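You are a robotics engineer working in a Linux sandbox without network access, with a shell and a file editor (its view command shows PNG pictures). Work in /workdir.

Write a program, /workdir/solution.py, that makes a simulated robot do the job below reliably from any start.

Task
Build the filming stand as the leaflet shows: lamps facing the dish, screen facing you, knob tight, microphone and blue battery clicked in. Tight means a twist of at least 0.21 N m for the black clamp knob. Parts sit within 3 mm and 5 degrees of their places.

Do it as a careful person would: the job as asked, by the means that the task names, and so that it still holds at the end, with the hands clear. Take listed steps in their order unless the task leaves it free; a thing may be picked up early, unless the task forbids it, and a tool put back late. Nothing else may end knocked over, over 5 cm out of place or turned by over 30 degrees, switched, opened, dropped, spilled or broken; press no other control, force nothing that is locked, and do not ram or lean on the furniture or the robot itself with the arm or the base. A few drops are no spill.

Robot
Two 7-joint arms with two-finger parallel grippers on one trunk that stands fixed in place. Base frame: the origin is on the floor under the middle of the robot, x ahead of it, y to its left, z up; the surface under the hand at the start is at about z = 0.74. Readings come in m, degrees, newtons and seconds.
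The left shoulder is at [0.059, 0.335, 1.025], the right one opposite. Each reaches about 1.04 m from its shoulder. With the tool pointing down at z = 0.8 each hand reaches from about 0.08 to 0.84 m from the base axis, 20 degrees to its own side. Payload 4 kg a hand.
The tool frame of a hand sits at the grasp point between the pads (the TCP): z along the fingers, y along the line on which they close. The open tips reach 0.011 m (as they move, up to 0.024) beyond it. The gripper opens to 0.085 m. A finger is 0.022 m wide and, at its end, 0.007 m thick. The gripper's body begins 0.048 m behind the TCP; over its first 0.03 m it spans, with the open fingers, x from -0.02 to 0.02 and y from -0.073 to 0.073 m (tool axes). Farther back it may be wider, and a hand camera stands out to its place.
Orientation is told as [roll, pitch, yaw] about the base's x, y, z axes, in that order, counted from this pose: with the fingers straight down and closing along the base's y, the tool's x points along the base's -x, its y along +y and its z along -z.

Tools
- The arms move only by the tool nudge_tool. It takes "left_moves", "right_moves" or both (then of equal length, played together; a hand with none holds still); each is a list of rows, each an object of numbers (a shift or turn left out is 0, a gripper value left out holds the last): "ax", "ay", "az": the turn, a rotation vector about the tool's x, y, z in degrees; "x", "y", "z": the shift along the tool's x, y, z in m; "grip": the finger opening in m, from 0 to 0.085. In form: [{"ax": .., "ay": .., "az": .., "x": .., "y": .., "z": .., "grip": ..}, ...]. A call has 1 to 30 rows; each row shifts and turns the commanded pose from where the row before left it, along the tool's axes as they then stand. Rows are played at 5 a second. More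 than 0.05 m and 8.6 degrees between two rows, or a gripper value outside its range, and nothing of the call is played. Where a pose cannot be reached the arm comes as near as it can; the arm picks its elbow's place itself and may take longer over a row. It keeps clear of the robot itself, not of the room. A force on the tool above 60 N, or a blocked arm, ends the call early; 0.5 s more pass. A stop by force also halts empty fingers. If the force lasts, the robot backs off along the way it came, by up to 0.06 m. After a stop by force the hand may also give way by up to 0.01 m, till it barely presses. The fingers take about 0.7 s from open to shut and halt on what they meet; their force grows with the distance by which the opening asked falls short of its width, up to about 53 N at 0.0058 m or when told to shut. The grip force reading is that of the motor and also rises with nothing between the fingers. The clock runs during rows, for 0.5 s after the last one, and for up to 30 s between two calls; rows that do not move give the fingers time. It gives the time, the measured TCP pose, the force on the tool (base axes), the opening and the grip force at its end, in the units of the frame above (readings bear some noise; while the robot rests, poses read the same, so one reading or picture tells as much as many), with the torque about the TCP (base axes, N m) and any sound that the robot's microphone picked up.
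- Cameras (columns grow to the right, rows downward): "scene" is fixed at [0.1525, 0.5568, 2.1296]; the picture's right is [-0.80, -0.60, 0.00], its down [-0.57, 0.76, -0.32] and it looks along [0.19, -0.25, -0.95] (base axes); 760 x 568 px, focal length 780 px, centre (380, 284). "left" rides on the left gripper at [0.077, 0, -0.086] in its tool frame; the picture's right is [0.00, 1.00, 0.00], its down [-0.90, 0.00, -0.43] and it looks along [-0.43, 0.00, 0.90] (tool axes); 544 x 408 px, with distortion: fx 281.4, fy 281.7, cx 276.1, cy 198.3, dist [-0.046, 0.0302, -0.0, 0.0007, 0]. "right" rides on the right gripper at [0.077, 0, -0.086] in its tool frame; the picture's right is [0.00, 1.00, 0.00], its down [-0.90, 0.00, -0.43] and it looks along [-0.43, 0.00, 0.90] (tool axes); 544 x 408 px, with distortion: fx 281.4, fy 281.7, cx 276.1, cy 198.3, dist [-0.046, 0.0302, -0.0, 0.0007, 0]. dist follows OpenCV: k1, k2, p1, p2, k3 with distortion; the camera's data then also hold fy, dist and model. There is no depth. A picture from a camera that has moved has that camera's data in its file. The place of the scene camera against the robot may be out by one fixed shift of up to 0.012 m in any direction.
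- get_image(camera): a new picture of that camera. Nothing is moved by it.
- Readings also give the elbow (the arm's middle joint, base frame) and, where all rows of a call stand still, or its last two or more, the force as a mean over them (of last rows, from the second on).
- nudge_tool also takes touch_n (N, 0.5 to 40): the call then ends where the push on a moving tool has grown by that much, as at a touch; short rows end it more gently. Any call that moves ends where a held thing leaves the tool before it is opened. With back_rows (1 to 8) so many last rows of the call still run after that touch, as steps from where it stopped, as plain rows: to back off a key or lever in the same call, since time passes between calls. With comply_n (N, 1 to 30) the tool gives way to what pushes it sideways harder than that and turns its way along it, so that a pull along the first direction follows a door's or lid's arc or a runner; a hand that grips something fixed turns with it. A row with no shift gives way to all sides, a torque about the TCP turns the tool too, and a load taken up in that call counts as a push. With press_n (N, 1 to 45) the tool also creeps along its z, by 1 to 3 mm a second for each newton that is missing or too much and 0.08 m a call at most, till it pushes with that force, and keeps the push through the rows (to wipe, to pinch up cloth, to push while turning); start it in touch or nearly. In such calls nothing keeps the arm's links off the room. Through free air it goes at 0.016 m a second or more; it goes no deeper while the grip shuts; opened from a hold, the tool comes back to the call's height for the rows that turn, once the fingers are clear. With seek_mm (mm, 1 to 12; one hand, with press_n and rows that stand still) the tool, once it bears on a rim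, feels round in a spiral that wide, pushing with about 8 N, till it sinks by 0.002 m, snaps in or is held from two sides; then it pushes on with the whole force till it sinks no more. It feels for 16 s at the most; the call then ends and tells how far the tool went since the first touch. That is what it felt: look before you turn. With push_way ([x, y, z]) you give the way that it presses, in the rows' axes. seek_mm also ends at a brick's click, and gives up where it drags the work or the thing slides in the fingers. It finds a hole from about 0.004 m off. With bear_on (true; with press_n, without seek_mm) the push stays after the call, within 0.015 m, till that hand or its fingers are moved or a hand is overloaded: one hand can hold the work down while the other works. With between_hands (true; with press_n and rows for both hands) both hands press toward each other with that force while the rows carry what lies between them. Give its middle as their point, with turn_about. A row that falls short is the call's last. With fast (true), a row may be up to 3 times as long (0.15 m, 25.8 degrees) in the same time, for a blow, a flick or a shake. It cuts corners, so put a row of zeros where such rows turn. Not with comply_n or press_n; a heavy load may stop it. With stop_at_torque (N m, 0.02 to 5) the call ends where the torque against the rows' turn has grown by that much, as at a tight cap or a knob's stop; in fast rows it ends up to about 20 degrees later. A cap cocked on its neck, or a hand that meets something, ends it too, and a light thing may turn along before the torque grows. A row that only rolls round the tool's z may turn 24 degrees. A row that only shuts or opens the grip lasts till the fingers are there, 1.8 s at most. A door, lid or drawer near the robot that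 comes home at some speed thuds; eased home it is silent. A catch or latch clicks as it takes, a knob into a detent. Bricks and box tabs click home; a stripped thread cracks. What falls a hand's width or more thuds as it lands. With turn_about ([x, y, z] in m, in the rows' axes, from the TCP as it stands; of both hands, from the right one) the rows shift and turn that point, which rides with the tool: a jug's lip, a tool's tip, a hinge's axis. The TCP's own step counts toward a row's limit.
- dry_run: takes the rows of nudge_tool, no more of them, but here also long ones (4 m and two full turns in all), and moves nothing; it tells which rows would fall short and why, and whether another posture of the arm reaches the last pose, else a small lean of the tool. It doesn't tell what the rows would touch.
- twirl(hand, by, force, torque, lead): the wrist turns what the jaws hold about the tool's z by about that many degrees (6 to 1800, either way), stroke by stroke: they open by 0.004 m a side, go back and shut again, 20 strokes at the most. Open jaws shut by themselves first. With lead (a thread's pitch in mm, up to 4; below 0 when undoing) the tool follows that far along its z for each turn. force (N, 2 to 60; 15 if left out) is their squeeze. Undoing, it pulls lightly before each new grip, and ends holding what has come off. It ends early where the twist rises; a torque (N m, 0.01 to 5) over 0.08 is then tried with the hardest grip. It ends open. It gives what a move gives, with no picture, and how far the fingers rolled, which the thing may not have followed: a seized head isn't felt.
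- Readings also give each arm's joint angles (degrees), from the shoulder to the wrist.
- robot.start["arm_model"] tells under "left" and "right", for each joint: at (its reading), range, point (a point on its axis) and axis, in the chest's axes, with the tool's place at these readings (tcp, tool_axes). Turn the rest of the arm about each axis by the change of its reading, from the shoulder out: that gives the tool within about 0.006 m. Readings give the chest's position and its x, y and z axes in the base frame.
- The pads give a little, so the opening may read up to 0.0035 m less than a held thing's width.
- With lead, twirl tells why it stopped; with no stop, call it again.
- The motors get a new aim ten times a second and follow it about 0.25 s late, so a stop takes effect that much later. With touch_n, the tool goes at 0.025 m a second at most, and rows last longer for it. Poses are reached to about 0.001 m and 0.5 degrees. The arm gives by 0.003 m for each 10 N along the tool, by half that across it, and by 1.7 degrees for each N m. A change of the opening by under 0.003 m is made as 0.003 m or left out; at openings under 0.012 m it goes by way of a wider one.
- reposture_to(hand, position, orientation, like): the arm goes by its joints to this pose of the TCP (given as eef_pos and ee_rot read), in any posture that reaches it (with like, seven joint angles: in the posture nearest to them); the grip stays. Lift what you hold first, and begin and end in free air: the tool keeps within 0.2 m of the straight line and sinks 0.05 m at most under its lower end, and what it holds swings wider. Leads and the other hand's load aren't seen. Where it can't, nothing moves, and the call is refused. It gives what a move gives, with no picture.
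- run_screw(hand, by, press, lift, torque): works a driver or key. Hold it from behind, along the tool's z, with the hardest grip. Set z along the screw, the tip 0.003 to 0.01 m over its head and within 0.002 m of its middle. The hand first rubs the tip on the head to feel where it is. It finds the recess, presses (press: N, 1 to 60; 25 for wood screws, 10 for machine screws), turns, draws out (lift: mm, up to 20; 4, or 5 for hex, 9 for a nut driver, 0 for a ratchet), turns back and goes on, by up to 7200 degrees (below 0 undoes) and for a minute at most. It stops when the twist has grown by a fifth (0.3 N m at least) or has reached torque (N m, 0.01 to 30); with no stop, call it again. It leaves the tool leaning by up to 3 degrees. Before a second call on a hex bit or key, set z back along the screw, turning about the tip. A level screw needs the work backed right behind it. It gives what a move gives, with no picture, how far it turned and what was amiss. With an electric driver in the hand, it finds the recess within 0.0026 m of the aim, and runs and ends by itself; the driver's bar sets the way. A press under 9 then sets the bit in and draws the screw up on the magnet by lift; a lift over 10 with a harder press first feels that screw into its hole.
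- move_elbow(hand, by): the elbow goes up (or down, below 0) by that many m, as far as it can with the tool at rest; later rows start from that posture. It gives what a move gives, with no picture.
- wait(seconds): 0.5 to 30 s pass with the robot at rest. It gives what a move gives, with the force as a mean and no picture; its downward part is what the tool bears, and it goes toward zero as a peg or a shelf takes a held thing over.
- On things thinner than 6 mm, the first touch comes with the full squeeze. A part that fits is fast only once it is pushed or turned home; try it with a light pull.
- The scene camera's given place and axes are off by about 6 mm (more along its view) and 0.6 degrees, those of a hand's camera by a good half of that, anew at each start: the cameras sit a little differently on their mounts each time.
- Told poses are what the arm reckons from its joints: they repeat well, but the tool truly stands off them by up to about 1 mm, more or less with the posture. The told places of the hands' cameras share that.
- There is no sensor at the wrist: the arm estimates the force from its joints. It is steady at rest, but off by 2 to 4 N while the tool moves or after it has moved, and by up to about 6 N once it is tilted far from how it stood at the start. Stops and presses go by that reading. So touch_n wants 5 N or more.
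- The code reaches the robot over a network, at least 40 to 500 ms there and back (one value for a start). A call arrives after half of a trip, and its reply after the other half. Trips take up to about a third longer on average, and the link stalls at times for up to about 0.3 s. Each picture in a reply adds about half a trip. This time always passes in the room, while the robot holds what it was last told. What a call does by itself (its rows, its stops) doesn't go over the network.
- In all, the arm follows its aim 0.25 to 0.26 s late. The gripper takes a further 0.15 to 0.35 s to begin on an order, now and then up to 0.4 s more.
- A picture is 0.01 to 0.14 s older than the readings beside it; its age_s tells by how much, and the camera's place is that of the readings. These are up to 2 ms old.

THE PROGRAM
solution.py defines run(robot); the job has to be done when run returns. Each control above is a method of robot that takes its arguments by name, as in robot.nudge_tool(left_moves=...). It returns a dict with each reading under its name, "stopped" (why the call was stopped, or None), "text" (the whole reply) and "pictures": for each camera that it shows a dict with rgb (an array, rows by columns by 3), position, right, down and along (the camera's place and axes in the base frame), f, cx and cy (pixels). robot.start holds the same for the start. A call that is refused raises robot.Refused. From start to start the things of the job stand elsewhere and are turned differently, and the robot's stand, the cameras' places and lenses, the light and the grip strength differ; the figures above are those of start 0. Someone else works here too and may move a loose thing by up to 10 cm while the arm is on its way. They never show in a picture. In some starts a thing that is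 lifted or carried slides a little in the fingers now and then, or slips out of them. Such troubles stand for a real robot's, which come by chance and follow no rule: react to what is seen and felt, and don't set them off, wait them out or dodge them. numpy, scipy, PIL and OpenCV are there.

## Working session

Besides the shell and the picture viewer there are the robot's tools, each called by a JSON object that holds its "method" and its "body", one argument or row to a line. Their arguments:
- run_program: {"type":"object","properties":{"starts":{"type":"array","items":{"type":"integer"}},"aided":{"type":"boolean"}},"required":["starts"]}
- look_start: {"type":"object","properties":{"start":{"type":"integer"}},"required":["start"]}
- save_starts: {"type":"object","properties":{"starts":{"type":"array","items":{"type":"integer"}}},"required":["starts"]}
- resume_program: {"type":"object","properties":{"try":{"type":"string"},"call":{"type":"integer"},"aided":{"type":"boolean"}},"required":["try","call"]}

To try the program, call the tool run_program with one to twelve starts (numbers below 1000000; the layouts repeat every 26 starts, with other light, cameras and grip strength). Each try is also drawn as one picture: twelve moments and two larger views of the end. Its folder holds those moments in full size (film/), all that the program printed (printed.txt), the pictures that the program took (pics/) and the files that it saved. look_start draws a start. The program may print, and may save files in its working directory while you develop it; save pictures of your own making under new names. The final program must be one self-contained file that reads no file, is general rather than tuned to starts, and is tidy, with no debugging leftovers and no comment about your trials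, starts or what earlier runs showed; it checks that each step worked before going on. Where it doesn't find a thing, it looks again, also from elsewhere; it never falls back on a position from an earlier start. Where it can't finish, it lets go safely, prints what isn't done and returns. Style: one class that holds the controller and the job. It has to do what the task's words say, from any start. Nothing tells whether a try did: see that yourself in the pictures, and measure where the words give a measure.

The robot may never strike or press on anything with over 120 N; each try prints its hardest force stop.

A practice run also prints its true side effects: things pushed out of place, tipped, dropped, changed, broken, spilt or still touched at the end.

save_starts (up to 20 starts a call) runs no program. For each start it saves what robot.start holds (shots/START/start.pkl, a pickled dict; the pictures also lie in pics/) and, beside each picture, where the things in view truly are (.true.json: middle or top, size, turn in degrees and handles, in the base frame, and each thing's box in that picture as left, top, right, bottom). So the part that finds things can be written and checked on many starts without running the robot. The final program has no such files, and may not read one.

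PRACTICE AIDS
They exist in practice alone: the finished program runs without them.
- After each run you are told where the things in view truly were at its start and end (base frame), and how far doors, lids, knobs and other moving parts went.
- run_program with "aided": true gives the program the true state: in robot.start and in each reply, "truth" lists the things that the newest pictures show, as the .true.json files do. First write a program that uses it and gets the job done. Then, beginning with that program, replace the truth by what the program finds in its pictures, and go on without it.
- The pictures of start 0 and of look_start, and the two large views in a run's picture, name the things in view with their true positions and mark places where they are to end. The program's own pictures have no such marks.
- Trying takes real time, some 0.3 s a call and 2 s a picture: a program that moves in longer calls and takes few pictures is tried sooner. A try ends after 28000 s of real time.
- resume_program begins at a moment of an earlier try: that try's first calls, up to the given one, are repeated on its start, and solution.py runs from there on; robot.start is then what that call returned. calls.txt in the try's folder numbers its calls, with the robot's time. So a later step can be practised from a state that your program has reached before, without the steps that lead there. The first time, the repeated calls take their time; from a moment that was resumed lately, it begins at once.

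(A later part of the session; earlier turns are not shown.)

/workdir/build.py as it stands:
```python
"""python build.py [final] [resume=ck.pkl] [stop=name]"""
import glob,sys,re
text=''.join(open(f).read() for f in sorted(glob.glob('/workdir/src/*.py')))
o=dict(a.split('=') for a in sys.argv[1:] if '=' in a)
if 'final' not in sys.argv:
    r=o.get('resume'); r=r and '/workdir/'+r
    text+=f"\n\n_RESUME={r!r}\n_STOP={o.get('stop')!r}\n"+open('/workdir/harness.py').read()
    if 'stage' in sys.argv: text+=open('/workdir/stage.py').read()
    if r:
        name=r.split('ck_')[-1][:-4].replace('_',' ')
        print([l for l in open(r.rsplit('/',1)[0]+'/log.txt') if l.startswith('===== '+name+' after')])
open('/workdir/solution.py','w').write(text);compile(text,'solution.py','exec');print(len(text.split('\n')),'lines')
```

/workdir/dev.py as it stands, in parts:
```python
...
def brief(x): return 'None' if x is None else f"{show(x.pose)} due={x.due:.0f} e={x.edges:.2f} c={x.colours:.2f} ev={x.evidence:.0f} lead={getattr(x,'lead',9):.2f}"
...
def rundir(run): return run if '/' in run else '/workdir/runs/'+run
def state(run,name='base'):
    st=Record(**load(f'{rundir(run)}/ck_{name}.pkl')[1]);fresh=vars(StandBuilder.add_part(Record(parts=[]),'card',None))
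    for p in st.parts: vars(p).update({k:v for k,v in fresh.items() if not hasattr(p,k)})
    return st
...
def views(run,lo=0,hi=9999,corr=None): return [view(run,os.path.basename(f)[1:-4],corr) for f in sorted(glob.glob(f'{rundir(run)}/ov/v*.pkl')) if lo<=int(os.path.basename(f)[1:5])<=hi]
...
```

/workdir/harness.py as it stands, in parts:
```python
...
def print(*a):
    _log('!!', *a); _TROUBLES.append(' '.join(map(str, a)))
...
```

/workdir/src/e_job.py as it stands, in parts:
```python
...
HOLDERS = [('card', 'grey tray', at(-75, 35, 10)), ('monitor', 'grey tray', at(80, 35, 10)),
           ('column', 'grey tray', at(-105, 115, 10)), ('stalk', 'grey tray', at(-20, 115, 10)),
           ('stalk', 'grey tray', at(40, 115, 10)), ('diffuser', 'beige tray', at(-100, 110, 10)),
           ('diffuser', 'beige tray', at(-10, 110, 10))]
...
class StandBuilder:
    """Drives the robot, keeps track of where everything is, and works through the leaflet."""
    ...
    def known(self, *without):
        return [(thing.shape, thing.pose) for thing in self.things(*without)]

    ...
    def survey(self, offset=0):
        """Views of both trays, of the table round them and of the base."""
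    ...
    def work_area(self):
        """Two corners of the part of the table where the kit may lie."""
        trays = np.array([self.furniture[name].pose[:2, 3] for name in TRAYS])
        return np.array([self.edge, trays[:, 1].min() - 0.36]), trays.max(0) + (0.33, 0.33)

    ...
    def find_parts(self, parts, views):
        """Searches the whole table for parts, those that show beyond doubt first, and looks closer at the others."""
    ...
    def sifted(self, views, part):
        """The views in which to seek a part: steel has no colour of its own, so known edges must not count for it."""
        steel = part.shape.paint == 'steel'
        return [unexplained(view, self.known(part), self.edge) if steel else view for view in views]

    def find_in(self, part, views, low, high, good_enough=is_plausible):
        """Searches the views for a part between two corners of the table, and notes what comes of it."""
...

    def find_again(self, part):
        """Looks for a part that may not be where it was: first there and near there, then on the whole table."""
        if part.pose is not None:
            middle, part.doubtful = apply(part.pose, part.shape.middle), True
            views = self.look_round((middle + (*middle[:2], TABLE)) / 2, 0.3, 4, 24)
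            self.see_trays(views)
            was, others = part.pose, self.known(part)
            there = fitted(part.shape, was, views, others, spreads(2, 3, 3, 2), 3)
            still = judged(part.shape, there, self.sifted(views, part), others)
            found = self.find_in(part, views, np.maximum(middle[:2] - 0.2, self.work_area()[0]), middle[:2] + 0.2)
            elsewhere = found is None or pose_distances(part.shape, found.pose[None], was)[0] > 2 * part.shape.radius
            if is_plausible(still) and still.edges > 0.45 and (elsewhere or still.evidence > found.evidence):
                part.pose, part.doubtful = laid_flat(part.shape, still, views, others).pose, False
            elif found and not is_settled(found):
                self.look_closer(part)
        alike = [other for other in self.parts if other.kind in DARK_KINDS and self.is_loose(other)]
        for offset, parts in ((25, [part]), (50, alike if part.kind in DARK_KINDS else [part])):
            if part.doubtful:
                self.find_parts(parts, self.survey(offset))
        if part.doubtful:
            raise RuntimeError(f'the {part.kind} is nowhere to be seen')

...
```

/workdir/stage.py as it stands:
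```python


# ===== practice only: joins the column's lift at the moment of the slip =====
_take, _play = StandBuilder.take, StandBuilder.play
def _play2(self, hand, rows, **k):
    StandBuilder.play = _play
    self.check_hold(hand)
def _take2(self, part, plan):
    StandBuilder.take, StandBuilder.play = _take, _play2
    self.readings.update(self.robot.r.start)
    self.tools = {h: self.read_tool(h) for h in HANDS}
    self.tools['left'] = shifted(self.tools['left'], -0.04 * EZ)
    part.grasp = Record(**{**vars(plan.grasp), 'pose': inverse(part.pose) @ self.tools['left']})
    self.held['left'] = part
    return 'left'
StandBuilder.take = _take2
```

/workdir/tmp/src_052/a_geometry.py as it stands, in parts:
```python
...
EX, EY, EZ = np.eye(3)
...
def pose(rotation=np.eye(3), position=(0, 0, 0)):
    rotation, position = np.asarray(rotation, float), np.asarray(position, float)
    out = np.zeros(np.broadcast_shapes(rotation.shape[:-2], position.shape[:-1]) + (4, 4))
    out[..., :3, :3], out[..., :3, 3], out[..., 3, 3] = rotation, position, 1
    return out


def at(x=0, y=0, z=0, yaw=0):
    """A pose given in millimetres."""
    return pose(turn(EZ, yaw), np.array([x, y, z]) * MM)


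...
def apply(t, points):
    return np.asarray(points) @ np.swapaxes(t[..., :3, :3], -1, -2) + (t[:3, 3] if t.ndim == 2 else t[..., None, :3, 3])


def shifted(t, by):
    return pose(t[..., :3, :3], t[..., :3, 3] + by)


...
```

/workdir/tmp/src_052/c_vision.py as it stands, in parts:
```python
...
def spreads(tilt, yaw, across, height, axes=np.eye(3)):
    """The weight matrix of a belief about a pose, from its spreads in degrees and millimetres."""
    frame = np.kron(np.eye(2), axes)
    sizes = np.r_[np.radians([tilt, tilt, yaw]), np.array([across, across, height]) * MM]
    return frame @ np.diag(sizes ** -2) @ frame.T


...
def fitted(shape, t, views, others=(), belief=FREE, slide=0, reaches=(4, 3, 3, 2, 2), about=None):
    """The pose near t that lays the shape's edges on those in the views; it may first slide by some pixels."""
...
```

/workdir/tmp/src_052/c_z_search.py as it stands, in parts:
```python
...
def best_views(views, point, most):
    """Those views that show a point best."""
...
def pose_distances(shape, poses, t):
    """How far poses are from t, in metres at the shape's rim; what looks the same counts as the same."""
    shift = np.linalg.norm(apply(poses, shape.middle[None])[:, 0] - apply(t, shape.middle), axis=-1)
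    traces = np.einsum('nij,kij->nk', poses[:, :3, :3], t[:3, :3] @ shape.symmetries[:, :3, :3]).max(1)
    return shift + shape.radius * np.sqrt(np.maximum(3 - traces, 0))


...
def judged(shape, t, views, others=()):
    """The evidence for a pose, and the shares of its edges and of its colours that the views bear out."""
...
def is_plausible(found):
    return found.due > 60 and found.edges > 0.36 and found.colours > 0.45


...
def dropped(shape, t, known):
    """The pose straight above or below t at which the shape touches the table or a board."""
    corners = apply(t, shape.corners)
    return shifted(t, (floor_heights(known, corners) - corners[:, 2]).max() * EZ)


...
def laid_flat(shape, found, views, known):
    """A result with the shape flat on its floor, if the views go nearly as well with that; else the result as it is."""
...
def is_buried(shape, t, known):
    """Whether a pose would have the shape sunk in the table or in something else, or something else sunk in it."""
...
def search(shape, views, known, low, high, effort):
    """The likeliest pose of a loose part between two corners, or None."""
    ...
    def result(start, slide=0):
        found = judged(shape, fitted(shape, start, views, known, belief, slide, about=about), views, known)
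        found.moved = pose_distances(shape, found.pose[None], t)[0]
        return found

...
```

```bash
cd /workdir && python - <<'E'
p='src/e_job.py'; s=open(p).read()
def rep(a,b):
    global s
    assert s.count(a)==1,(s.count(a),a); s=s.replace(a,b)
rep('''    def find_again(self, part):
''','''    def likely_fit(self, part, views):
        """A part where it was, straight below there or back in a holder, if the views bear that out; or None."""
        shape, others, results = part.shape, self.known(part), []
        last = [] if part.pose is None else [part.pose]
        fallen = [dropped(shape, t, others) for t in last]
        fallen += [self.furniture[tray].pose @ place @ at(yaw=yaw)
                   for kind, tray, place in HOLDERS if kind == part.kind for yaw in (0, 180)]
        for t in last + [t for t in fallen if not is_buried(shape, t, others)]:
            near = best_views(views, apply(t, shape.middle), 8)
            there = fitted(shape, t, near, others, spreads(2, 3, 3, 2), 3)
            found = judged(shape, there, self.sifted(near, part), others)
            if is_plausible(found) and found.edges > 0.45:
                results.append(laid_flat(shape, found, near, others))
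        return max(results, key=lambda result: result.evidence, default=None)

    def find_again(self, part):
''')
rep('''            was, others = part.pose, self.known(part)
            there = fitted(part.shape, was, views, others, spreads(2, 3, 3, 2), 3)
            still = judged(part.shape, there, self.sifted(views, part), others)
            found = self.find_in(part, views, np.maximum(middle[:2] - 0.2, self.work_area()[0]), middle[:2] + 0.2)
            elsewhere = found is None or pose_distances(part.shape, found.pose[None], was)[0] > 2 * part.shape.radius
            if is_plausible(still) and still.edges > 0.45 and (elsewhere or still.evidence > found.evidence):
                part.pose, part.doubtful = laid_flat(part.shape, still, views, others).pose, False
''','''            was, likely = part.pose, self.likely_fit(part, views)
            found = self.find_in(part, views, np.maximum(middle[:2] - 0.2, self.work_area()[0]), middle[:2] + 0.2)
            elsewhere = found is None or pose_distances(part.shape, found.pose[None], was)[0] > 2 * part.shape.radius
            if likely and (elsewhere or likely.evidence > found.evidence):
                part.pose, part.doubtful = likely.pose, False
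''')
rep('''                self.find_parts(parts, self.survey(offset))
''','''                views = self.survey(offset)
                likely = self.likely_fit(part, views)
                if likely:
                    part.pose, part.doubtful = likely.pose, False
                else:
                    self.find_parts(parts, views)
''')
open(p,'w').write(s)
E
python build.py final; cat dev.py tmp/dev.py 2>/dev/null | head -50
```

```text
3014 lines
import pickle,sys,time,glob,json,os
for f in sorted(glob.glob(os.environ.get('SRC','/workdir/src')+'/*.py')): exec(compile(open(f).read(),f,'exec'))
from PIL import Image
np.set_printoptions(precision=2,suppress=True,linewidth=150)
def show(t): return 'None' if t is None else f"{np.round(t[:3,3]*1000,1)} {np.round(Rotation.from_matrix(t[:3,:3]).as_euler('xyz',degrees=True),1)}"
def diff(a,b):
    d=inverse(a)@b; return f"{np.round(d[:3,3]*1000,1)}{np.round(np.degrees(rotation_vector(d[:3,:3])),1)}"
def brief(x): return 'None' if x is None else f"{show(x.pose)} due={x.due:.0f} e={x.edges:.2f} c={x.colours:.2f} ev={x.evidence:.0f} lead={getattr(x,'lead',9):.2f}"
class Unp(pickle.Unpickler):
    def persistent_load(self,k): return SHAPES[k]
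def load(p): return Unp(open(p,'rb')).load()
def rundir(run): return run if '/' in run else '/workdir/runs/'+run
def state(run,name='base'):
    st=Record(**load(f'{rundir(run)}/ck_{name}.pkl')[1]);fresh=vars(StandBuilder.add_part(Record(parts=[]),'card',None))
    for p in st.parts: vars(p).update({k:v for k,v in fresh.items() if not hasattr(p,k)})
    return st
def view(run,call,corr=None):
    e=pickle.load(open(glob.glob(f'{rundir(run)}/ov/v{call}*.pkl')[0],'rb'));v=make_view(e['picture'],e['hand'],e['tool'],e['blinds'],corr[e['hand']] if corr else e['correction']);v.call=call;v.truth=e['truth'];return v
def views(run,lo=0,hi=9999,corr=None): return [view(run,os.path.basename(f)[1:-4],corr) for f in sorted(glob.glob(f'{rundir(run)}/ov/v*.pkl')) if lo<=int(os.path.basename(f)[1:5])<=hi]
def case(run,key):
    c=Record(**load(glob.glob(f'{rundir(run)}/ov/{key}*.pkl')[0]));c.views=[view(run,k) for k in c.views];return c
def draw(img,view,shape,t,others=(),col=(0,255,0),z=1,off=(0,0)):
    idx,w=visible_edges(view,shape,t,others)
    P=apply(t,shape.points[idx]);T=shape.tangents[idx]@t[:3,:3].T*shape.lengths[idx][:,None]*0.22
    a=(project(view,P-T)[0]-off+0.5)*z-0.5;b=(project(view,P+T)[0]-off+0.5)*z-0.5
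    for p,q in zip(a,b): cv2.line(img,tuple((p*16).astype(int)),tuple((q*16).astype(int)),col,1,cv2.LINE_AA,4)
def tile(view,items,size=380,zoom=1.0,full=False,bare=False,gamma=1):
    if full:
        img=view.image.clip(0,255).astype(np.uint8).copy();z=1;off=np.zeros(2)
    else:
        sh,t=items[0];px=project(view,apply(t,sh.corners))[0].clip(0,view.size);c=(px.min(0)+px.max(0))/2;r=min(max((px.max(0)-px.min(0)).max()/2*1.15/zoom,20),272);z=size/(2*r);off=c-r
        M=np.array([[z,0,(-off[0]+0.5)*z-0.5],[0,z,(-off[1]+0.5)*z-0.5]])
        img=cv2.warpAffine(view.image,M,(size,size),flags=cv2.INTER_CUBIC).clip(0,255).astype(np.uint8)
    if gamma!=1: img=(255*(img/255)**gamma).astype(np.uint8)
    for k,(sh,t) in enumerate([] if bare else items): draw(img,view,sh,t,items[:k]+items[k+1:],z=z,off=off,col=(0,255,0) if k==0 or full else (0,200,255))
    return np.ascontiguousarray(img[::-1,::-1])
def save(T,nc=4,name='/workdir/tmp/m.png'):
    T=list(T)
    while len(T)%nc:T.append(T[0]*0)
    Image.fromarray(np.vstack([np.hstack(T[i:i+nc]) for i in range(0,len(T),nc)])).save(name)
def items(st,*without): return [(t.shape,t.pose) for t in [*st.furniture.values(),*st.parts] if t.pose is not None and t.kind not in without]
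NAMES={'camera stand base':'base','small tasting dish':'dish','white reflector card':'card','blue monitor':'monitor','white power bank':'power bank','square column':'column','red boom':'boom','small black camera':'camera','orange windshield':'windshield','lamp stalk':'stalk','grey lamp head':'head','yellow lamp battery':'yellow battery','lamp diffuser':'diffuser'}
def truths(s):
    seen={}
    for f in glob.glob(f'/workdir/shots/{s%26}/pics/*.true.json'):
        for t in json.load(open(f))['things']:
            if t['name'] in NAMES: seen[(NAMES[t['name']],tuple(t['centre']))]=dict(t,kind=NAMES[t['name']])
    return list(seen.values())
```

```bash
cd /workdir && cat > tmp/likely.py <<'E'
from dev import *
import re
def builder(st):
    b=StandBuilder.__new__(StandBuilder);vars(b).update(vars(st));return b
if sys.argv[1]=='056':
    r='056_start220';b=builder(state(r,'column'));p=[q for q in b.parts if q.kind=='column'][0];true=p.pose
    for name,lo,hi,t in (('near',408,415,shifted(true,0.04*EZ)),('near-none',408,415,None),('survey',417,464,None),('survey2',474,520,None),('empty',0,0,true)):
        p.pose=t;t0=time.time();print(name,brief(b.likely_fit(p,views(r,lo,hi))),f'{time.time()-t0:.0f}s',flush=True)
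else:
    for r in sys.argv[1:]:
        log=open(rundir(r)+'/log.txt').read()
        # full holders: the first survey
        st=state(r,'base');n=int(re.findall(r'#(\d+)',log.split('> find_in')[0])[-1])+1
        V=views(r,12,n,st.corrections);b=builder(st);out=[]
        for p in b.parts[:len(HOLDERS)]:
            t=p.pose;p.pose=None;f=b.likely_fit(p,V);p.pose=t
            out.append(f"{p.kind[:3]}:"+('MISS' if f is None else f'{f.edges:.2f}/{1000*pose_distances(p.shape,f.pose[None],t)[0]:.0f}'))
        # empty holders: all views after the column's step
        st=state(r,'end');n=int(re.search(r'===== boom after call (\d+)',log).group(1));V=views(r,n,9999);b=builder(st);fp=[]
        for p in b.parts[:len(HOLDERS)]:
            t=p.pose;p.pose=None
            for W in (V,V[-6:],V[:4]):
                f=b.likely_fit(p,W)
                if f: fp.append(f'{p.kind} {brief(f)}')
            p.pose=t
        print(r,*out,'| false:',fp,flush=True)
E
nproc; export PYTHONPATH=/workdir OMP_NUM_THREADS=1 OPENBLAS_NUM_THREADS=1; python tmp/likely.py 056; ls -d runs/049_* runs/055_* | xargs -n1 basename | timeout 500 xargs -P 4 -n 1 python tmp/likely.py
```

```text
2Traceback (most recent call last):
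  File "/workdir/tmp/likely.py", line 1, in <module>
    from dev import *
  File "/workdir/dev.py", line 2, in <module>
    for f in sorted(glob.glob(os.environ.get('SRC','/workdir/src')+'/*.py')): exec(compile(open(f).read(),f,'exec'))
                                                                              ~~~~^^^^^^^^^^^^^^^^^^^^^^^^^^^^^^^^^^
  File "/workdir/src/a_geometry.py", line 11, in <module>
    import cv2
ModuleNotFoundError: No module named 'cv2'
Traceback (most recent call last):
Traceback (most recent call last):
  File "/workdir/tmp/likely.py", line 1, in <module>
    from dev import *
  File "/workdir/dev.py", line 2, in <module>
    for f in sorted(glob.glob(os.environ.get('SRC','/workdir/src')+'/*.py')): exec(compile(open(f).read(),f,'exec'))
                                                                              ~~~~^^^^^^^^^^^^^^^^^^^^^^^^^^^^^^^^^^
  File "/workdir/src/a_geometry.py", line 11, in <module>
    import cv2
ModuleNotFoundError: No module named 'cv2'
Traceback (most recent call last):
  File "/workdir/tmp/likely.py", line 1, in <module>
    from dev import *
  File "/workdir/dev.py", line 2, in <module>
    for f in sorted(glob.glob(os.environ.get('SRC','/workdir/src')+'/*.py')): exec(compile(open(f).read(),f,'exec'))
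                                                                              ~~~~^^^^^^^^^^^^^^^^^^^^^^^^^^^^^^^^^^
  File "/workdir/src/a_geometry.py", line 11, in <module>
    import cv2
ModuleNotFoundError: No module named 'cv2'
  File "/workdir/tmp/likely.py", line 1, in <module>
    from dev import *
  File "/workdir/dev.py", line 2, in <module>
    for f in sorted(glob.glob(os.environ.get('SRC','/workdir/src')+'/*.py')): exec(compile(open(f).read(),f,'exec'))
                                                                              ~~~~^^^^^^^^^^^^^^^^^^^^^^^^^^^^^^^^^^
  File "/workdir/src/a_geometry.py", line 11, in <module>
    import cv2
ModuleNotFoundError: No module named 'cv2'
Traceback (most recent call last):
  File "/workdir/tmp/likely.py", line 1, in <module>
    from dev import *
  File "/workdir/dev.py", line 2, in <module>
    for f in sorted(glob.glob(os.environ.get('SRC','/workdir/src')+'/*.py')): exec(compile(open(f).read(),f,'exec'))
                                                                              ~~~~^^^^^^^^^^^^^^^^^^^^^^^^^^^^^^^^^^
  File "/workdir/src/a_geometry.py", line 11, in <module>
    import cv2
ModuleNotFoundError: No module named 'cv2'
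Traceback (most recent call last):
  File "/workdir/tmp/likely.py", line 1, in <module>
    from dev import *
  File "/workdir/dev.py", line 2, in <module>
    for f in sorted(glob.glob(os.environ.get('SRC','/workdir/src')+'/*.py')): exec(compile(open(f).read(),f,'exec'))
                                                                              ~~~~^^^^^^^^^^^^^^^^^^^^^^^^^^^^^^^^^^
  File "/workdir/src/a_geometry.py", line 11, in <module>
    import cv2
ModuleNotFoundError: No module named 'cv2'
Traceback (most recent call last):
  File "/workdir/tmp/likely.py", line 1, in <module>
    from dev import *
  File "/workdir/dev.py", line 2, in <module>
    for f in sorted(glob.glob(os.environ.get('SRC','/workdir/src')+'/*.py')): exec(compile(open(f).read(),f,'exec'))
                                                                              ~~~~^^^^^^^^^^^^^^^^^^^^^^^^^^^^^^^^^^
  File "/workdir/src/a_geometry.py", line 11, in <module>
    import cv2
ModuleNotFoundError: No module named 'cv2'
Traceback (most recent call last):
  File "/workdir/tmp/likely.py", line 1, in <module>
    from dev import *
  File "/workdir/dev.py", line 2, in <module>
    for f in sorted(glob.glob(os.environ.get('SRC','/workdir/src')+'/*.py')): exec(compile(open(f).read(),f,'exec'))
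                                                                              ~~~~^^^^^^^^^^^^^^^^^^^^^^^^^^^^^^^^^^
  File "/workdir/src/a_geometry.py", line 11, in <module>
    import cv2
ModuleNotFoundError: No module named 'cv2'
Traceback (most recent call last):
  File "/workdir/tmp/likely.py", line 1, in <module>
    from dev import *
  File "/workdir/dev.py", line 2, in <module>
    for f in sorted(glob.glob(os.environ.get('SRC','/workdir/src')+'/*.py')): exec(compile(open(f).read(),f,'exec'))
                                                                              ~~~~^^^^^^^^^^^^^^^^^^^^^^^^^^^^^^^^^^
  File "/workdir/src/a_geometry.py", line 11, in <module>
    import cv2
ModuleNotFoundError: No module named 'cv2'
Traceback (most recent call last):
  File "/workdir/tmp/likely.py", line 1, in <module>
    from dev import *
  File "/workdir/dev.py", line 2, in <module>
    for f in sorted(glob.glob(os.environ.get('SRC','/workdir/src')+'/*.py')): exec(compile(open(f).read(),f,'exec'))
                                                                              ~~~~^^^^^^^^^^^^^^^^^^^^^^^^^^^^^^^^^^
  File "/workdir/src/a_geometry.py", line 11, in <module>
    import cv2
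ModuleNotFoundError: No module named 'cv2'
Traceback (most recent call last):
  File "/workdir/tmp/likely.py", line 1, in <module>
    from dev import *
  File "/workdir/dev.py", line 2, in <module>
    for f in sorted(glob.glob(os.environ.get('SRC','/workdir/src')+'/*.py')): exec(compile(open(f).read(),f,'exec'))
                                                                              ~~~~^^^^^^^^^^^^^^^^^^^^^^^^^^^^^^^^^^
  File "/workdir/src/a_geometry.py", line 11, in <module>
    import cv2
ModuleNotFoundError: No module named 'cv2'
Traceback (most recent call last):
Traceback (most recent call last):
  File "/workdir/tmp/likely.py", line 1, in <module>
    from dev import *
  File "/workdir/dev.py", line 2, in <module>
    for f in sorted(glob.glob(os.environ.get('SRC','/workdir/src')+'/*.py')): exec(compile(open(f).read(),f,'exec'))
                                                                              ~~~~^^^^^^^^^^^^^^^^^^^^^^^^^^^^^^^^^^
  File "/workdir/src/a_geometry.py", line 11, in <module>
    import cv2
ModuleNotFoundError: No module named 'cv2'
  File "/workdir/tmp/likely.py", line 1, in <module>
    from dev import *
  File "/workdir/dev.py", line 2, in <module>
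    for f in sorted(glob.glob(os.environ.get('SRC','/workdir/src')+'/*.py')): exec(compile(open(f).read(),f,'exec'))
                                                                              ~~~~^^^^^^^^^^^^^^^^^^^^^^^^^^^^^^^^^^
  File "/workdir/src/a_geometry.py", line 11, in <module>
    import cv2
ModuleNotFoundError: No module named 'cv2'
Traceback (most recent call last):
  File "/workdir/tmp/likely.py", line 1, in <module>
    from dev import *
  File "/workdir/dev.py", line 2, in <module>
    for f in sorted(glob.glob(os.environ.get('SRC','/workdir/src')+'/*.py')): exec(compile(open(f).read(),f,'exec'))
                                                                              ~~~~^^^^^^^^^^^^^^^^^^^^^^^^^^^^^^^^^^
  File "/workdir/src/a_geometry.py", line 11, in <module>
    import cv2
ModuleNotFoundError: No module named 'cv2'
Traceback (most recent call last):
  File "/workdir/tmp/likely.py", line 1, in <module>
    from dev import *
  File "/workdir/dev.py", line 2, in <module>
    for f in sorted(glob.glob(os.environ.get('SRC','/workdir/src')+'/*.py')): exec(compile(open(f).read(),f,'exec'))
                                                                              ~~~~^^^^^^^^^^^^^^^^^^^^^^^^^^^^^^^^^^
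  File "/workdir/src/a_geometry.py", line 11, in <module>
    import cv2
ModuleNotFoundError: No module named 'cv2'
Traceback (most recent call last):
  File "/workdir/tmp/likely.py", line 1, in <module>
    from dev import *
  File "/workdir/dev.py", line 2, in <module>
    for f in sorted(glob.glob(os.environ.get('SRC','/workdir/src')+'/*.py')): exec(compile(open(f).read(),f,'exec'))
                                                                              ~~~~^^^^^^^^^^^^^^^^^^^^^^^^^^^^^^^^^^
  File "/workdir/src/a_geometry.py", line 11, in <module>
    import cv2
ModuleNotFoundError: No module named 'cv2'
```

```bash
cd /workdir && export PYTHONPATH=/workdir:$PYTHONPATH OMP_NUM_THREADS=1 OPENBLAS_NUM_THREADS=1; python tmp/likely.py 056 2>&1 | tail -12 && ls -d runs/049_* runs/055_* | xargs -n1 basename | timeout 520 xargs -P 2 -n 1 python tmp/likely.py 2>&1 | cut -c1-400 | tail -30
```

```text
near [647.7 444.3 750. ] [ 0.   0.  94.8] due=1478 e=0.50 c=0.99 ev=371 lead=9.00 1s
near-none [647.7 444.3 750. ] [ 0.   0.  94.8] due=1478 e=0.50 c=0.99 ev=371 lead=9.00 1s
survey [647.4 445.3 750. ] [ 0.  -0.  92.8] due=945 e=0.52 c=0.98 ev=257 lead=9.00 2s
survey2 [647.3 445.  750. ] [ -0.    0.  -84.2] due=875 e=0.56 c=0.99 ev=279 lead=9.00 2s
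empty None 0s
049_start188 car:0.73/0 mon:0.72/0 col:0.56/1 sta:0.57/1 sta:0.59/1 dif:0.62/1 dif:0.64/0 | false: []
049_start193 car:0.72/0 mon:0.59/1 col:0.52/0 sta:0.55/1 sta:0.58/0 dif:0.54/1 dif:0.58/0 | false: []
049_start195 car:0.72/0 mon:0.67/1 col:0.50/3 sta:0.53/0 sta:0.59/1 dif:0.56/0 dif:0.63/0 | false: []
049_start197 car:0.77/0 mon:0.71/0 col:0.57/1 sta:0.54/0 sta:0.55/0 dif:0.57/1 dif:0.62/0 | false: ['diffuser [ 637.9 -122.5  749.3] [-1.6  0.7 87.4] due=327 e=0.46 c=0.47 ev=38 lead=9.00', 'diffuser [ 637.9 -122.5  749.3] [-1.6  0.7 87.4] due=327 e=0.46 c=0.47 ev=38 lead=9.00']
049_start199 car:0.71/0 mon:0.66/1 col:0.57/2 sta:0.57/0 sta:0.53/1 dif:0.63/1 dif:0.64/0 | false: []
049_start201 car:0.77/0 mon:0.74/0 col:0.58/1 sta:0.58/0 sta:0.62/0 dif:0.56/0 dif:0.58/0 | false: []
049_start202 car:0.72/0 mon:0.69/0 col:0.55/1 sta:0.53/1 sta:0.56/1 dif:0.54/0 dif:0.59/0 | false: []
049_start204 car:0.77/0 mon:0.64/1 col:0.56/1 sta:0.55/1 sta:0.59/0 dif:0.55/1 dif:0.63/0 | false: ['diffuser [ 593.9 -127.2  750. ] [ -0.    0.  -91.9] due=313 e=0.49 c=0.53 ev=44 lead=9.00', 'diffuser [ 593.9 -127.2  750. ] [ -0.    0.  -91.9] due=313 e=0.49 c=0.53 ev=44 lead=9.00']
049_start206 car:0.72/0 mon:0.64/0 col:0.56/1 sta:0.54/1 sta:0.52/0 dif:0.55/1 dif:0.55/0 | false: []
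049_start29 car:0.73/0 mon:0.66/0 col:0.56/2 sta:0.53/0 sta:0.54/0 dif:0.62/1 dif:0.68/0 | false: []
049_start73 car:0.79/3 mon:0.73/0 col:0.62/0 sta:0.61/1 sta:0.60/0 dif:0.61/0 dif:0.68/0 | false: []
049_start33 car:0.64/0 mon:0.63/1 col:0.54/1 sta:MISS sta:0.50/0 dif:0.58/1 dif:0.62/0 | false: []
055_start212 car:0.70/0 mon:0.70/0 col:0.59/1 sta:0.55/1 sta:0.56/0 dif:0.63/0 dif:0.63/0 | false: []
055_start208 car:0.75/0 mon:0.68/1 col:0.56/1 sta:0.59/1 sta:0.56/1 dif:0.62/1 dif:0.65/0 | false: []
055_start220 car:0.71/0 mon:0.59/0 col:0.48/1 sta:0.47/0 sta:0.51/1 dif:0.57/1 dif:0.60/0 | false: []
```

```bash
cd /workdir && cat > tmp/likely2.py <<'E'
from dev import *
import re
def builder(st):
    b=StandBuilder.__new__(StandBuilder);vars(b).update(vars(st));return b
def one(b,p,t,V):
    others=b.known(p);near=best_views(V,apply(t,p.shape.middle),8)
    return judged(p.shape,fitted(p.shape,t,near,others,spreads(2,3,3,2),3),b.sifted(near,p),others)
r=sys.argv[1];log=open(rundir(r)+'/log.txt').read()
st=state(r,'base');n=int(re.findall(r'#(\d+)',log.split('> find_in')[0])[-1])+1
V=views(r,12,n,st.corrections);b=builder(st)
for p in b.parts[:len(HOLDERS)]:
    f=one(b,p,p.pose,V);print('full',p.kind,f'{f.due:.0f} {f.edges:.2f} {f.colours:.2f}')
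st=state(r,'end');n=int(re.search(r'===== boom after call (\d+)',log).group(1));V=views(r,n,9999);b=builder(st)
for p,(k,tray,place) in zip(b.parts,HOLDERS):
    for W in (V,V[-6:],V[:4]):
        f=one(b,p,b.furniture[tray].pose@place,W)
        if f.due>60: print('empty',p.kind,f'{f.due:.0f} {f.edges:.2f} {f.colours:.2f}')
E
export PYTHONPATH=/workdir:$PYTHONPATH OMP_NUM_THREADS=1 OPENBLAS_NUM_THREADS=1; ls -d runs/049_* runs/055_* | xargs -n1 basename | timeout 560 xargs -P 2 -n 1 python tmp/likely2.py > tmp/l2.txt 2>tmp/l2.err; tail -3 tmp/l2.err; python - <<'E'
import collections,numpy as np
D=collections.defaultdict(list)
for l in open('/workdir/tmp/l2.txt'):
    a=l.split();D[a[1],a[0]].append([float(x) for x in a[2:]])
for k in sorted(D):
    v=np.array(D[k]);p=np.sort(v[:,1]*v[:,2])
    print(k,len(v),'e',v[:,1].min(),v[:,1].max(),'c',v[:,2].min(),v[:,2].max(),'prod',p[:3].round(2) if k[1]=='full' else p[-3:].round(2))
E
```

```text
('card', 'empty') 40 e 0.04 0.29 c 0.18 0.96 prod [0.21 0.22 0.25]
('card', 'full') 15 e 0.6 0.79 c 0.55 0.87 prod [0.4  0.47 0.5 ]
('column', 'empty') 31 e 0.06 0.15 c 0.23 0.84 prod [0.08 0.1  0.11]
('column', 'full') 15 e 0.5 0.64 c 0.98 1.0 prod [0.5  0.54 0.54]
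('diffuser', 'empty') 67 e 0.1 0.48 c 0.04 0.49 prod [0.11 0.22 0.24]
('diffuser', 'full') 30 e 0.53 0.69 c 0.8 0.93 prod [0.45 0.48 0.48]
('monitor', 'empty') 45 e 0.12 0.42 c 0.0 0.12 prod [0.02 0.02 0.02]
('monitor', 'full') 15 e 0.58 0.73 c 0.74 0.91 prod [0.48 0.5  0.53]
('stalk', 'empty') 76 e 0.05 0.23 c 0.39 0.92 prod [0.15 0.16 0.17]
('stalk', 'full') 30 e 0.44 0.63 c 0.98 1.0 prod [0.44 0.47 0.5 ]
```

```bash
cd /workdir && python - <<'E'
p='src/e_job.py'; s=open(p).read()
a='''            if is_plausible(found) and found.edges > 0.45:
                results.append(laid_flat'''
b='''            if is_plausible(found) and (found.edges > 0.45 if t is part.pose else found.edges * found.colours > 0.33):
                results.append(laid_flat'''
assert s.count(a)==1; open(p,'w').write(s.replace(a,b))
E
python build.py stage resume=runs/055_start220/ck_column.pkl stop=knob
```

```text
['===== column after call 400 t=751 real=692\n']
3147 lines
```

{"method": "resume_program", "body": {
  "try": "052_start220",
  "call": 354
}}

```text
start 220: the program ran to its end; ended at 2489 s after 859 calls; force stops 0; side effects: none; picture: runs/057_start220/film.png
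truly, at the start (base frame, m): camera stand base middle [0.55, 0.031, 0.772], turned -88.0 degrees; small tasting dish middle [0.373, 0.168, 0.759], turned 24.0 degrees; white reflector card middle [0.568, 0.415, 0.79], turned -90.0 degrees; blue monitor middle [0.568, 0.26, 0.807], turned -90.0 degrees; white power bank middle [0.473, 0.221, 0.792], turned 86.0 degrees; square column middle [0.648, 0.445, 0.843], turned -90.0 degrees; red boom middle [0.492, 0.359, 0.766], turned -7.0 degrees; small black camera middle [0.492, -0.284, 0.773], turned 124.0 degrees; orange windshield middle [0.575, -0.482, 0.756], turned 16.0 degrees; lamp stalk middle [0.648, 0.36, 0.795], turned -90.0 degrees; grey lamp head middle [0.725, -0.389, 0.758], turned -74.0 degrees; yellow lamp battery middle [0.588, -0.2, 0.77], turned 104.0 degrees; lamp diffuser middle [0.643, -0.18, 0.781], turned -90.0 degrees; lamp stalk middle [0.648, 0.3, 0.795], turned -90.0 degrees; grey lamp head middle [0.355, -0.099, 0.765], turned -116.0 degrees; yellow lamp battery middle [0.397, -0.227, 0.77], turned -38.0 degrees
truly, at the end (base frame, m): camera stand base middle [0.55, 0.031, 0.772], turned -88.0 degrees; small tasting dish middle [0.52, 0.031, 0.768], turned -45.0 degrees; white reflector card middle [0.576, 0.033, 0.795], turned -88.0 degrees; blue monitor middle [0.619, 0.112, 0.812], turned -88.0 degrees; white power bank middle [0.625, -0.044, 0.797], turned 92.0 degrees; square column middle [0.602, 0.262, 0.843], turned -87.0 degrees; red boom middle [0.492, 0.359, 0.766], turned -7.0 degrees; small black camera middle [0.492, -0.284, 0.773], turned 124.0 degrees; orange windshield middle [0.575, -0.482, 0.756], turned 16.0 degrees; lamp stalk middle [0.516, 0.13, 0.8],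 turned -88.0 degrees; grey lamp head middle [0.524, -0.067, 0.85], turned -178.0 degrees; yellow lamp battery middle [0.517, 0.132, 0.873], turned -177.0 degrees; lamp diffuser middle [0.524, -0.055, 0.86], turned -178.0 degrees; grey lamp head middle [0.517, 0.127, 0.85], turned 3.0 degrees; yellow lamp battery middle [0.524, -0.072, 0.873], turned -178.0 degrees; lamp diffuser middle [0.517, 0.114, 0.86], turned -177.0 degrees
column: the column has turned in the left hand
column: the column slipped out of the left hand
column: the column is nowhere to be seen
column: the column is nowhere to be seen
column: the column is nowhere to be seen
column: the column is nowhere to be seen
Not done: column, boom, knob, microphone, camera, windshield, blue battery
troubles=10 calls=1259 t=2488 real=2054 cpu=836
```

```bash
cd /workdir && python build.py final; sed 's/ q=\[[^]]*\]//' runs/057_start220/log.txt | cut -c1-190 | sed -n 12,56p; grep -n "find_in\|find_parts\|!!" runs/057_start220/log.txt | cut -c1-170 | head -50; sed -n 835,924p solution.py; sed -n 944,975p solution.py
```

```text
3014 lines
> find_again column@[649.2 445.8 790. ][-0.1 -0.1 89.5]
 #406 t=666 nudge l n=2  p=[ 410.4  559.  1070.2] r=[-0.  0. 90.] F=[-0.4 -0.4  0.6] w=85.3 g=0  
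 #407 t=668 nudge l n=6 {'fast': True} p=[587.9 566.4 968.7] r=[ 12.  35. 135.] F=[-1.6 -2.7 -1.3] w=85.3 g=0  
 #409 t=670 nudge l n=4 {'fast': True} p=[527.9 505.8 969.4] r=[-12.  35. 135.] F=[ 0.  -1.5 -0.9] w=85.3 g=0  
 #411 t=672 nudge l n=4 {'fast': True} p=[534.4 469.4 983.3] r=[-25.  20. 120.] F=[-0.5 -1.3 -1.6] w=85.3 g=0  
 #413 t=675 nudge l n=5 {'fast': True} p=[ 632.7  400.1 1013.3] r=[-12. -10. 135.] F=[-0.5  1.2 -1.3] w=85.3 g=0  
 #414 t=677 move_ l n=0 {'by': 0.3} p=[ 632.7  400.4 1013.5] r=[-12. -10. 135.] F=[-1.4 -0.6 -0.9] w=85.3 g=0  left hand out of reach, approached as far as the arm can: row 1
 ~ 0415_001_see_trays_greytray d=[0.1 0.4 0. ][ 0.  -0.  -0.1] due=7495 e=0.63 c=0.91
 ~ 0415_002_see_trays_beigetray d=[0. 0. 0.][0. 0. 0.] due=0 e=0.00 c=0.00
 > find_in column@[649.2 445.8 790. ][-0.1 -0.1 89.5] [4] [0.45 0.25] [0.85 0.65]
 < find_in cpu=15.4 None
< find_again cpu=18.3 None
> plan_transfer column@[647.6 444.7 750. ][ 0.   0.  95.1]
< plan_transfer cpu=0.2 plan(cost=0.2 left grasp([ -0.    0.  161.7][180.   0. 180.] w=20 c=0.2) second=None)
> reach_round left column@[647.6 444.7 750. ][ 0.   0.  95.1] grasp([ -0.    0.  161.7][180.   0. 180.] w=20 c=0.2)
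 #416 t=697 nudge l n=5 {'fast': True} p=[648.3 445.3 942. ] r=[-0. -0. 95.] F=[-1.3 -0.4 -2.1] w=85.3 g=0  
 ~ 0417_003_reach_round_column d=[ 0.2  0.3 -0. ][-0.  -0.  -1.1] due=283 e=0.48 c=0.99
 #418 t=700 nudge l n=3  p=[647.3 444.3 941.2] r=[ 0.  0. 94.] F=[ 1.  -0.3 -0.9] w=42.5 g=0  
 #419 t=702 nudge l n=8 {'touch_n': 8} p=[646.7 445.9 911.9] r=[ 0.  0. 94.] F=[-1.5 -0.4 -0.9] w=42.5 g=0  
#420 t=704 nudge l n=2  p=[646.8 445.9 912.3] r=[ 0.  0. 94.] F=[-2.  -0.6 -1.3] w=20.2 g=43  
#421 t=705 nudge l n=4  p=[646.8 445.8 920.1] r=[ 0.  0. 94.] F=[ 0.5  0.1 -2.3] w=20.2 g=43  
#422 t=707 nudge l n=5  p=[647.1 445.8 956.7] r=[ 0.  0. 94.] F=[-0.4  0.5 -1.6] w=20.2 g=42  
> insert left column [620.3  35.3 755.1][-0.1  0.  92.1]
 > line_up left column [620.3  35.3 755.1][-0.1  0.  92.1]
  #423 t=709 nudge l n=19  p=[ 585.2  199.7 1064.8] r=[-0. -0. 93.] F=[-0.4 -0.5 -0.3] w=0.0 g=33 STOP stopped in row 9 (left hand): the held thing left the tool; the commanded pose is now t
  #424 t=711 wait r n=0 {'seconds': 1} p=[ 411.7 -502.5 1071.4] r=[  0.  -0. -90.] F=[-0.8  1.1 -0.3] w=85.3 g=0  
!! column: the column slipped out of the left hand
> free_hand left
 #425 t=712 nudge l n=4  p=[ 585.6  199.4 1130.7] r=[-0. -0. 93.] F=[ 0.1 -1.4 -2.1] w=0.0 g=34  
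#426 t=715 nudge l n=10 {'fast': True} p=[ 408.1  559.7 1070. ] r=[ 0. -0. 90.] F=[-0.5 -0.2 -0.4] w=0.0 g=34  
> free_hand right
> find_base_again
 #427 t=717 nudge l n=2  p=[ 408.5  559.  1070.2] r=[ 0. -0. 90.] F=[-0.3 -0.1 -1.7] w=85.3 g=0  
 #428 t=720 nudge l n=12 {'fast': True} p=[ 594.3  150.6 1072.6] r=[ 12.  20. 105.] F=[-0.6 -1.9 -0.5] w=85.3 g=0  
 #430 t=722 nudge l n=4 {'fast': True} p=[606.6  58.3 999.5] r=[12.  5. 90.] F=[-1.  -1.1 -0.7] w=85.3 g=0  
 #432 t=724 nudge l n=3 {'fast': True} p=[605.5  57.4 999.4] r=[12.  5. 90.] F=[-0.8 -0.5 -1.4] w=85.3 g=0  
 ~ 0433_004_find_base_again_base d=[ 0.4 -0.2 -0. ][ 0.  -0.   0.2] due=3244 e=0.52 c=0.85
 ~ 0433_005_find_base_again_base d=[ 0.  -0.1 -0.4][-0.  -0.1  0. ] due=3254 e=0.52 c=0.85
 ~ 0433_006_find_base_again_base d=[-0.  0. -0.][ 0. -0. -0.] due=3276 e=0.52 c=0.86
 ~ 0433_007_find_base_again_base d=[ 0.  -0.  -0.4][-0. -0.  0.] due=3270 e=0.52 c=0.85
 ~ 0433_008_see_trays_greytray d=[-0.5  0.  -0. ][ 0. -0.  0.] due=3071 e=0.74 c=0.85
 ~ 0433_009_see_trays_beigetray d=[-1.4 -0.9  0. ][-0.   0.  -0.1] due=355 e=0.57 c=0.91
> find_again column@[585.7 199.1 902.6][-0.2 -0.3 92.9]
 #434 t=730 nudge l n=12 {'fast': True} p=[ 585.3  329.5 1029.5] r=[-0. 35. 90.] F=[ 0.  -1.6 -1.1] w=85.3 g=0  
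 #436 t=732 nudge l n=4 {'fast': True} p=[ 520.9  296.4 1039.6] r=[-25.  20.  75.] F=[ 0.6  0.3 -1.9] w=85.3 g=0  
7:!! column: the column has turned in the left hand
21: > find_in column@[649.2 445.8 790. ][-0.1 -0.1 89.5] [4] [0.45 0.25] [0.85 0.65]
22: < find_in cpu=15.4 None
38:!! column: the column slipped out of the left hand
61: > find_in column@[585.7 199.1 902.6][-0.2 -0.3 92.9] [4] [ 0.39 -0.  ] [0.79 0.4 ]
62: < find_in cpu=9.8 None
90: > find_parts (column@None) [22]
91:  > find_in column@None [22] [ 0.33 -0.64] [0.86 0.67] <function is_certain at 0x7f58
92:  < find_in cpu=20.7 None
93:  > find_in column@None [22] [ 0.33 -0.64] [0.86 0.67] <function is_plausible at 0x7f
94:  < find_in cpu=30.2 found([336.9 702.4 750. ][149.9 -90.  -59.8] due=511 e=0.38 c=0.82 lead=0.05)
101: < find_parts cpu=52.2 None
128: > find_parts (column@None) [22]
129:  > find_in column@None [22] [ 0.33 -0.64] [0.86 0.67] <function is_certain at 0x7f58
130:  < find_in cpu=18.7 None
131:  > find_in column@None [22] [ 0.33 -0.64] [0.86 0.67] <function is_plausible at 0x7f
132:  < find_in cpu=28.8 found([338.  699.7 752.9][94.3 83.8  4.1] due=887 e=0.50 c=0.86 lead=0.04)
140: < find_parts cpu=48.9 None
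141:!! column: the column is nowhere to be seen
174: > find_parts (column@None) [22]
175:  > find_in column@None [22] [ 0.33 -0.64] [0.86 0.67] <function is_certain at 0x7f58
176:  < find_in cpu=23.9 None
177:  > find_in column@None [22] [ 0.33 -0.64] [0.86 0.67] <function is_plausible at 0x7f
178:  < find_in cpu=35.1 found([337.3 533.  750. ][-14.9 -90.  -75.1] due=499 e=0.38 c=0.84 lead=0.16)
185: < find_parts cpu=60.3 None
212: > find_parts (column@None) [22]
213:  > find_in column@None [22] [ 0.33 -0.64] [0.86 0.67] <function is_certain at 0x7f58
214:  < find_in cpu=21.8 None
215:  > find_in column@None [22] [ 0.33 -0.64] [0.86 0.67] <function is_plausible at 0x7f
216:  < find_in cpu=33.0 found([337.4 707.2 752.1][91.1 80.   1. ] due=905 e=0.47 c=0.86 lead=0.01)
223: < find_parts cpu=56.3 None
224:!! column: the column is nowhere to be seen
257: > find_parts (column@None) [22]
258:  > find_in column@None [22] [ 0.33 -0.64] [0.86 0.67] <function is_certain at 0x7f58
259:  < find_in cpu=22.7 None
260:  > find_in column@None [22] [ 0.33 -0.64] [0.86 0.67] <function is_plausible at 0x7f
261:  < find_in cpu=35.2 found([340.2 710.4 753.7][ -87.2   79.3 -177. ] due=650 e=0.44 c=0.83 lead=0.02)
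268: < find_parts cpu=59.4 None
293: > find_parts (column@None) [22]
294:  > find_in column@None [22] [ 0.33 -0.64] [0.86 0.67] <function is_certain at 0x7f58
295:  < find_in cpu=22.2 None
296:  > find_in column@None [22] [ 0.33 -0.64] [0.86 0.67] <function is_plausible at 0x7f
297:  < find_in cpu=31.5 found([336.9 530.4 750. ][  88.4  -90.  -178.4] due=889 e=0.50 c=0.87 lead=0.00)
304: < find_parts cpu=54.9 None
305:!! column: the column is nowhere to be seen
348: > find_parts (column@None) [22]
349:  > find_in column@None [22] [ 0.33 -0.64] [0.86 0.67] <function is_certain at 0x7f58
350:  < find_in cpu=22.0 None
351:  > find_in column@None [22] [ 0.33 -0.64] [0.86 0.67] <function is_plausible at 0x7f
352:  < find_in cpu=31.9 found([366.6 736.5 816.2][137.4 -61.8 -52.1] due=348 e=0.43 c=0.79 lead=1.00)
def lookups(view, x, y, depth):
    """Rows and columns for coordinates in the camera's frame, and whether the view shows these points."""
    x, y = x / np.maximum(depth, 1e-3), y / np.maximum(depth, 1e-3)
    square = np.minimum(x * x + y * y, 4)
    gain = 1 + square * (float(view.dist[0]) + square * float(view.dist[1]))
    column, row = [(v * gain * float(f) + float(c + 0.5)).astype(np.int32)
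                   for v, f, c in zip((x, y), view.focal, view.centre)]
    shown = (depth > 0.02) & (column >= 0) & (column < view.size[0]) & (row >= 0) & (row < view.size[1])
    row, column = row * shown, column * shown
    return row, column, shown & (depth < view.blind_depths[row // CELL, column // CELL])


def pose_scores(shape, poses, views, blur):
    """How well each pose goes with the views, by edges (within `blur` metres) and by colours; up to about 1 each."""
    table, totals, weight = aspects(shape), np.zeros((2, len(poses))), np.full(len(poses), 0.3)
    count = table.count
    for view in views:
        local = (inverse(view.camera) @ poses).astype(np.float32)
        r, p = local[:, :3, :3], local[:, :3, 3:]
        aspect = np.argmax((-(np.swapaxes(p, 1, 2) @ r)[:, 0] - shape.middle.astype(np.float32)) @ SIGHTS.T, 1)
        x, y, depth = np.swapaxes(r @ table.points[aspect] + p, 0, 1)
        row, column, shown = lookups(view, x, y, depth)
        tx, ty, tz = np.swapaxes(r @ table.tangents[aspect], 0, 1)
        bins = np.round(np.arctan2(ty * depth[:, :count] - y[:, :count] * tz, tx * depth[:, :count] - x[:, :count] * tz)
                        * np.float32(8 / np.pi)).astype(np.int32) & 7
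        spread = np.hypot(1, blur * view.focal[0] / max(np.linalg.norm(p[0]), 0.1))
        edges = closeness(spread)[view.distances[bins, row[:, :count], column[:, :count]]]
        colours = PAINT_TABLES[table.paints[aspect], view.tones[row[:, count:], column[:, count:]]]
        totals[0] += table.lengths[aspect] * np.mean((edges - 0.3) * shown[:, :count], 1) / 0.7
        totals[1] += table.areas[aspect] * np.mean((colours - 0.5) * shown[:, count:], 1) / 0.5
        weight += shown.mean(1)
    return totals / weight.max()


def overall_scores(shape, poses, views, blur):
    """Edges and colours as one score; the right colour counts little where no edges go with it."""
    edges, colours = pose_scores(shape, poses, views, blur)
    return edges + np.minimum(colours, colours * np.clip(edges + 0.55, 0, 1))


def paint_map(view, paint, known=()):
    """How well each pixel goes with a paint, less what the known things, given as (shape, pose), account for."""
    explained = np.zeros(view.tones.shape, np.float32)
    for shape, t in known:
        if PAINT_TABLES[list(PAINTS).index(paint)] @ shape.tones > 1:
            row, column, shown = lookups(view, *apply(inverse(view.camera) @ t, shape.skin).T)
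            cover = np.zeros(view.blind_depths.shape, np.uint8)
            cover[row[shown] // CELL, column[shown] // CELL] = 1
            cover = cv2.dilate(cover, np.ones((3, 3), np.uint8)).repeat(CELL, 0).repeat(CELL, 1)
            explained = np.maximum(explained, cover * shape.tones[view.tones])
    return PAINT_TABLES[list(PAINTS).index(paint), view.tones] * (1 - explained)


def part_map(view, shape, known, edge):
    """The paint map for a shape, less blobs that are too wide for it and the floor before the table's edge."""
    values, eye = paint_map(view, shape.paint, known), view.camera[:3, 3]
    _, labels, stats, _ = cv2.connectedComponentsWithStats((values > 0.6).astype(np.uint8))
    sheets = stats[:, cv2.CC_STAT_AREA] > (2.2 * shape.radius * view.focal[0] / (eye[2] - TABLE)) ** 2
    floor = (cell_rays(view) - eye) @ np.cross(EY, (edge, 0, TABLE) - eye) > 0
    return values * ~((labels > 0) & sheets[labels] | floor.repeat(CELL, 0).repeat(CELL, 1))


def colour_votes(views, maps, points):
    """The share of the views in which each point lies on a paint, given a map of it for each view."""
    total, count = np.zeros(points.shape[:-1]), np.full(points.shape[:-1], 0.7)
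    for view, values in zip(views, maps):
        row, column, shown = lookups(view, *np.moveaxis(apply(inverse(view.camera), points).astype(np.float32), -1, 0))
        total += values[row, column] * shown
        count += shown
    return total / count


def grid_between(low, high, steps):
    return np.stack(np.meshgrid(*[np.arange(a, b + 1e-6, s) for a, b, s in zip(low, high, steps)], indexing='ij'), -1)


def colour_spots(shape, views, known, low, high):
    """Places between two corners where the views agree on a spot of the shape's paint, the likeliest first."""
    step = np.clip(shape.radius / 6, 0.005, 0.012)
    grid = grid_between(low, high, (step, step, 0.011))
    votes = colour_votes(views, (part_map(view, shape, known, low[0] + 0.01) for view in views), grid) ** 2
    width = 0.4 * shape.radius / step
    narrow, wide = [cv2.GaussianBlur(votes, (0, 0), size).reshape(votes.shape) for size in (width, 2.5 * width)]
    field = narrow - 0.7 * wide
    first = field.max()
    while field.max() > max(0.15 * first, 0.005):
        spot = grid[np.unravel_index(np.argmax(field), field.shape)]
        field[np.linalg.norm(grid[:, :, 0, :2] - spot[:2], axis=-1) < max(0.8 * shape.radius, 0.02)] = 0
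        yield spot

def best_distinct(shape, poses, scores, apart, count):
    left, chosen = np.argsort(-scores)[:40 * count], []
    while len(left) and len(chosen) < count:
        chosen.append(left[0])
        left = left[pose_distances(shape, poses[left], poses[left[0]]) > apart]
    return poses[chosen]


def scattered(shape, poses, count, size, freedom):
    """Copies of the poses, turned and shifted at random by about `size` metres along the free axes."""
    poses = np.repeat(poses, count, 0)
    changes = CHANCE.normal(size=(len(poses), 6)) * size * CHANCE.uniform(0.2, 1.2, (len(poses), 1)) @ freedom
    changes[::count] = 0
    r = Rotation.from_rotvec(changes[:, :3] * 1.3 / shape.radius).as_matrix() @ poses[:, :3, :3]
    return pose(r, apply(poses, shape.middle[None])[:, 0] + changes[:, 3:] - r @ shape.middle)


ON_TABLE, SLIDING, ANYHOW = np.diag([0.0, 0, 1, 1, 1, 0]), np.diag([0, 0, 0.1, 1, 1, 0]), np.eye(6)


def narrowed(shape, poses, views, size, freedom, count=3, apart=None):
    """The few best poses that a search with ever smaller steps reaches from the given ones."""
    for keep in (30, 22, 16, 12, 8, 6, count):
        scores = overall_scores(shape, poses, views, 0.6 * size)
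        best = best_distinct(shape, poses, scores, apart or 0.3 * shape.radius, keep)
        poses, size = scattered(shape, best, 400 // keep, size, freedom), max(0.68 * size, 0.7 * MM)
    return best


FACES = np.array([swing(way, EZ) for way in (EZ, -EZ, EX, -EX, EY, -EY)])
QUARTER_TURNS = np.concatenate([turn(EZ, yaw) @ FACES for yaw in (0, 90, 180, 270)])
```

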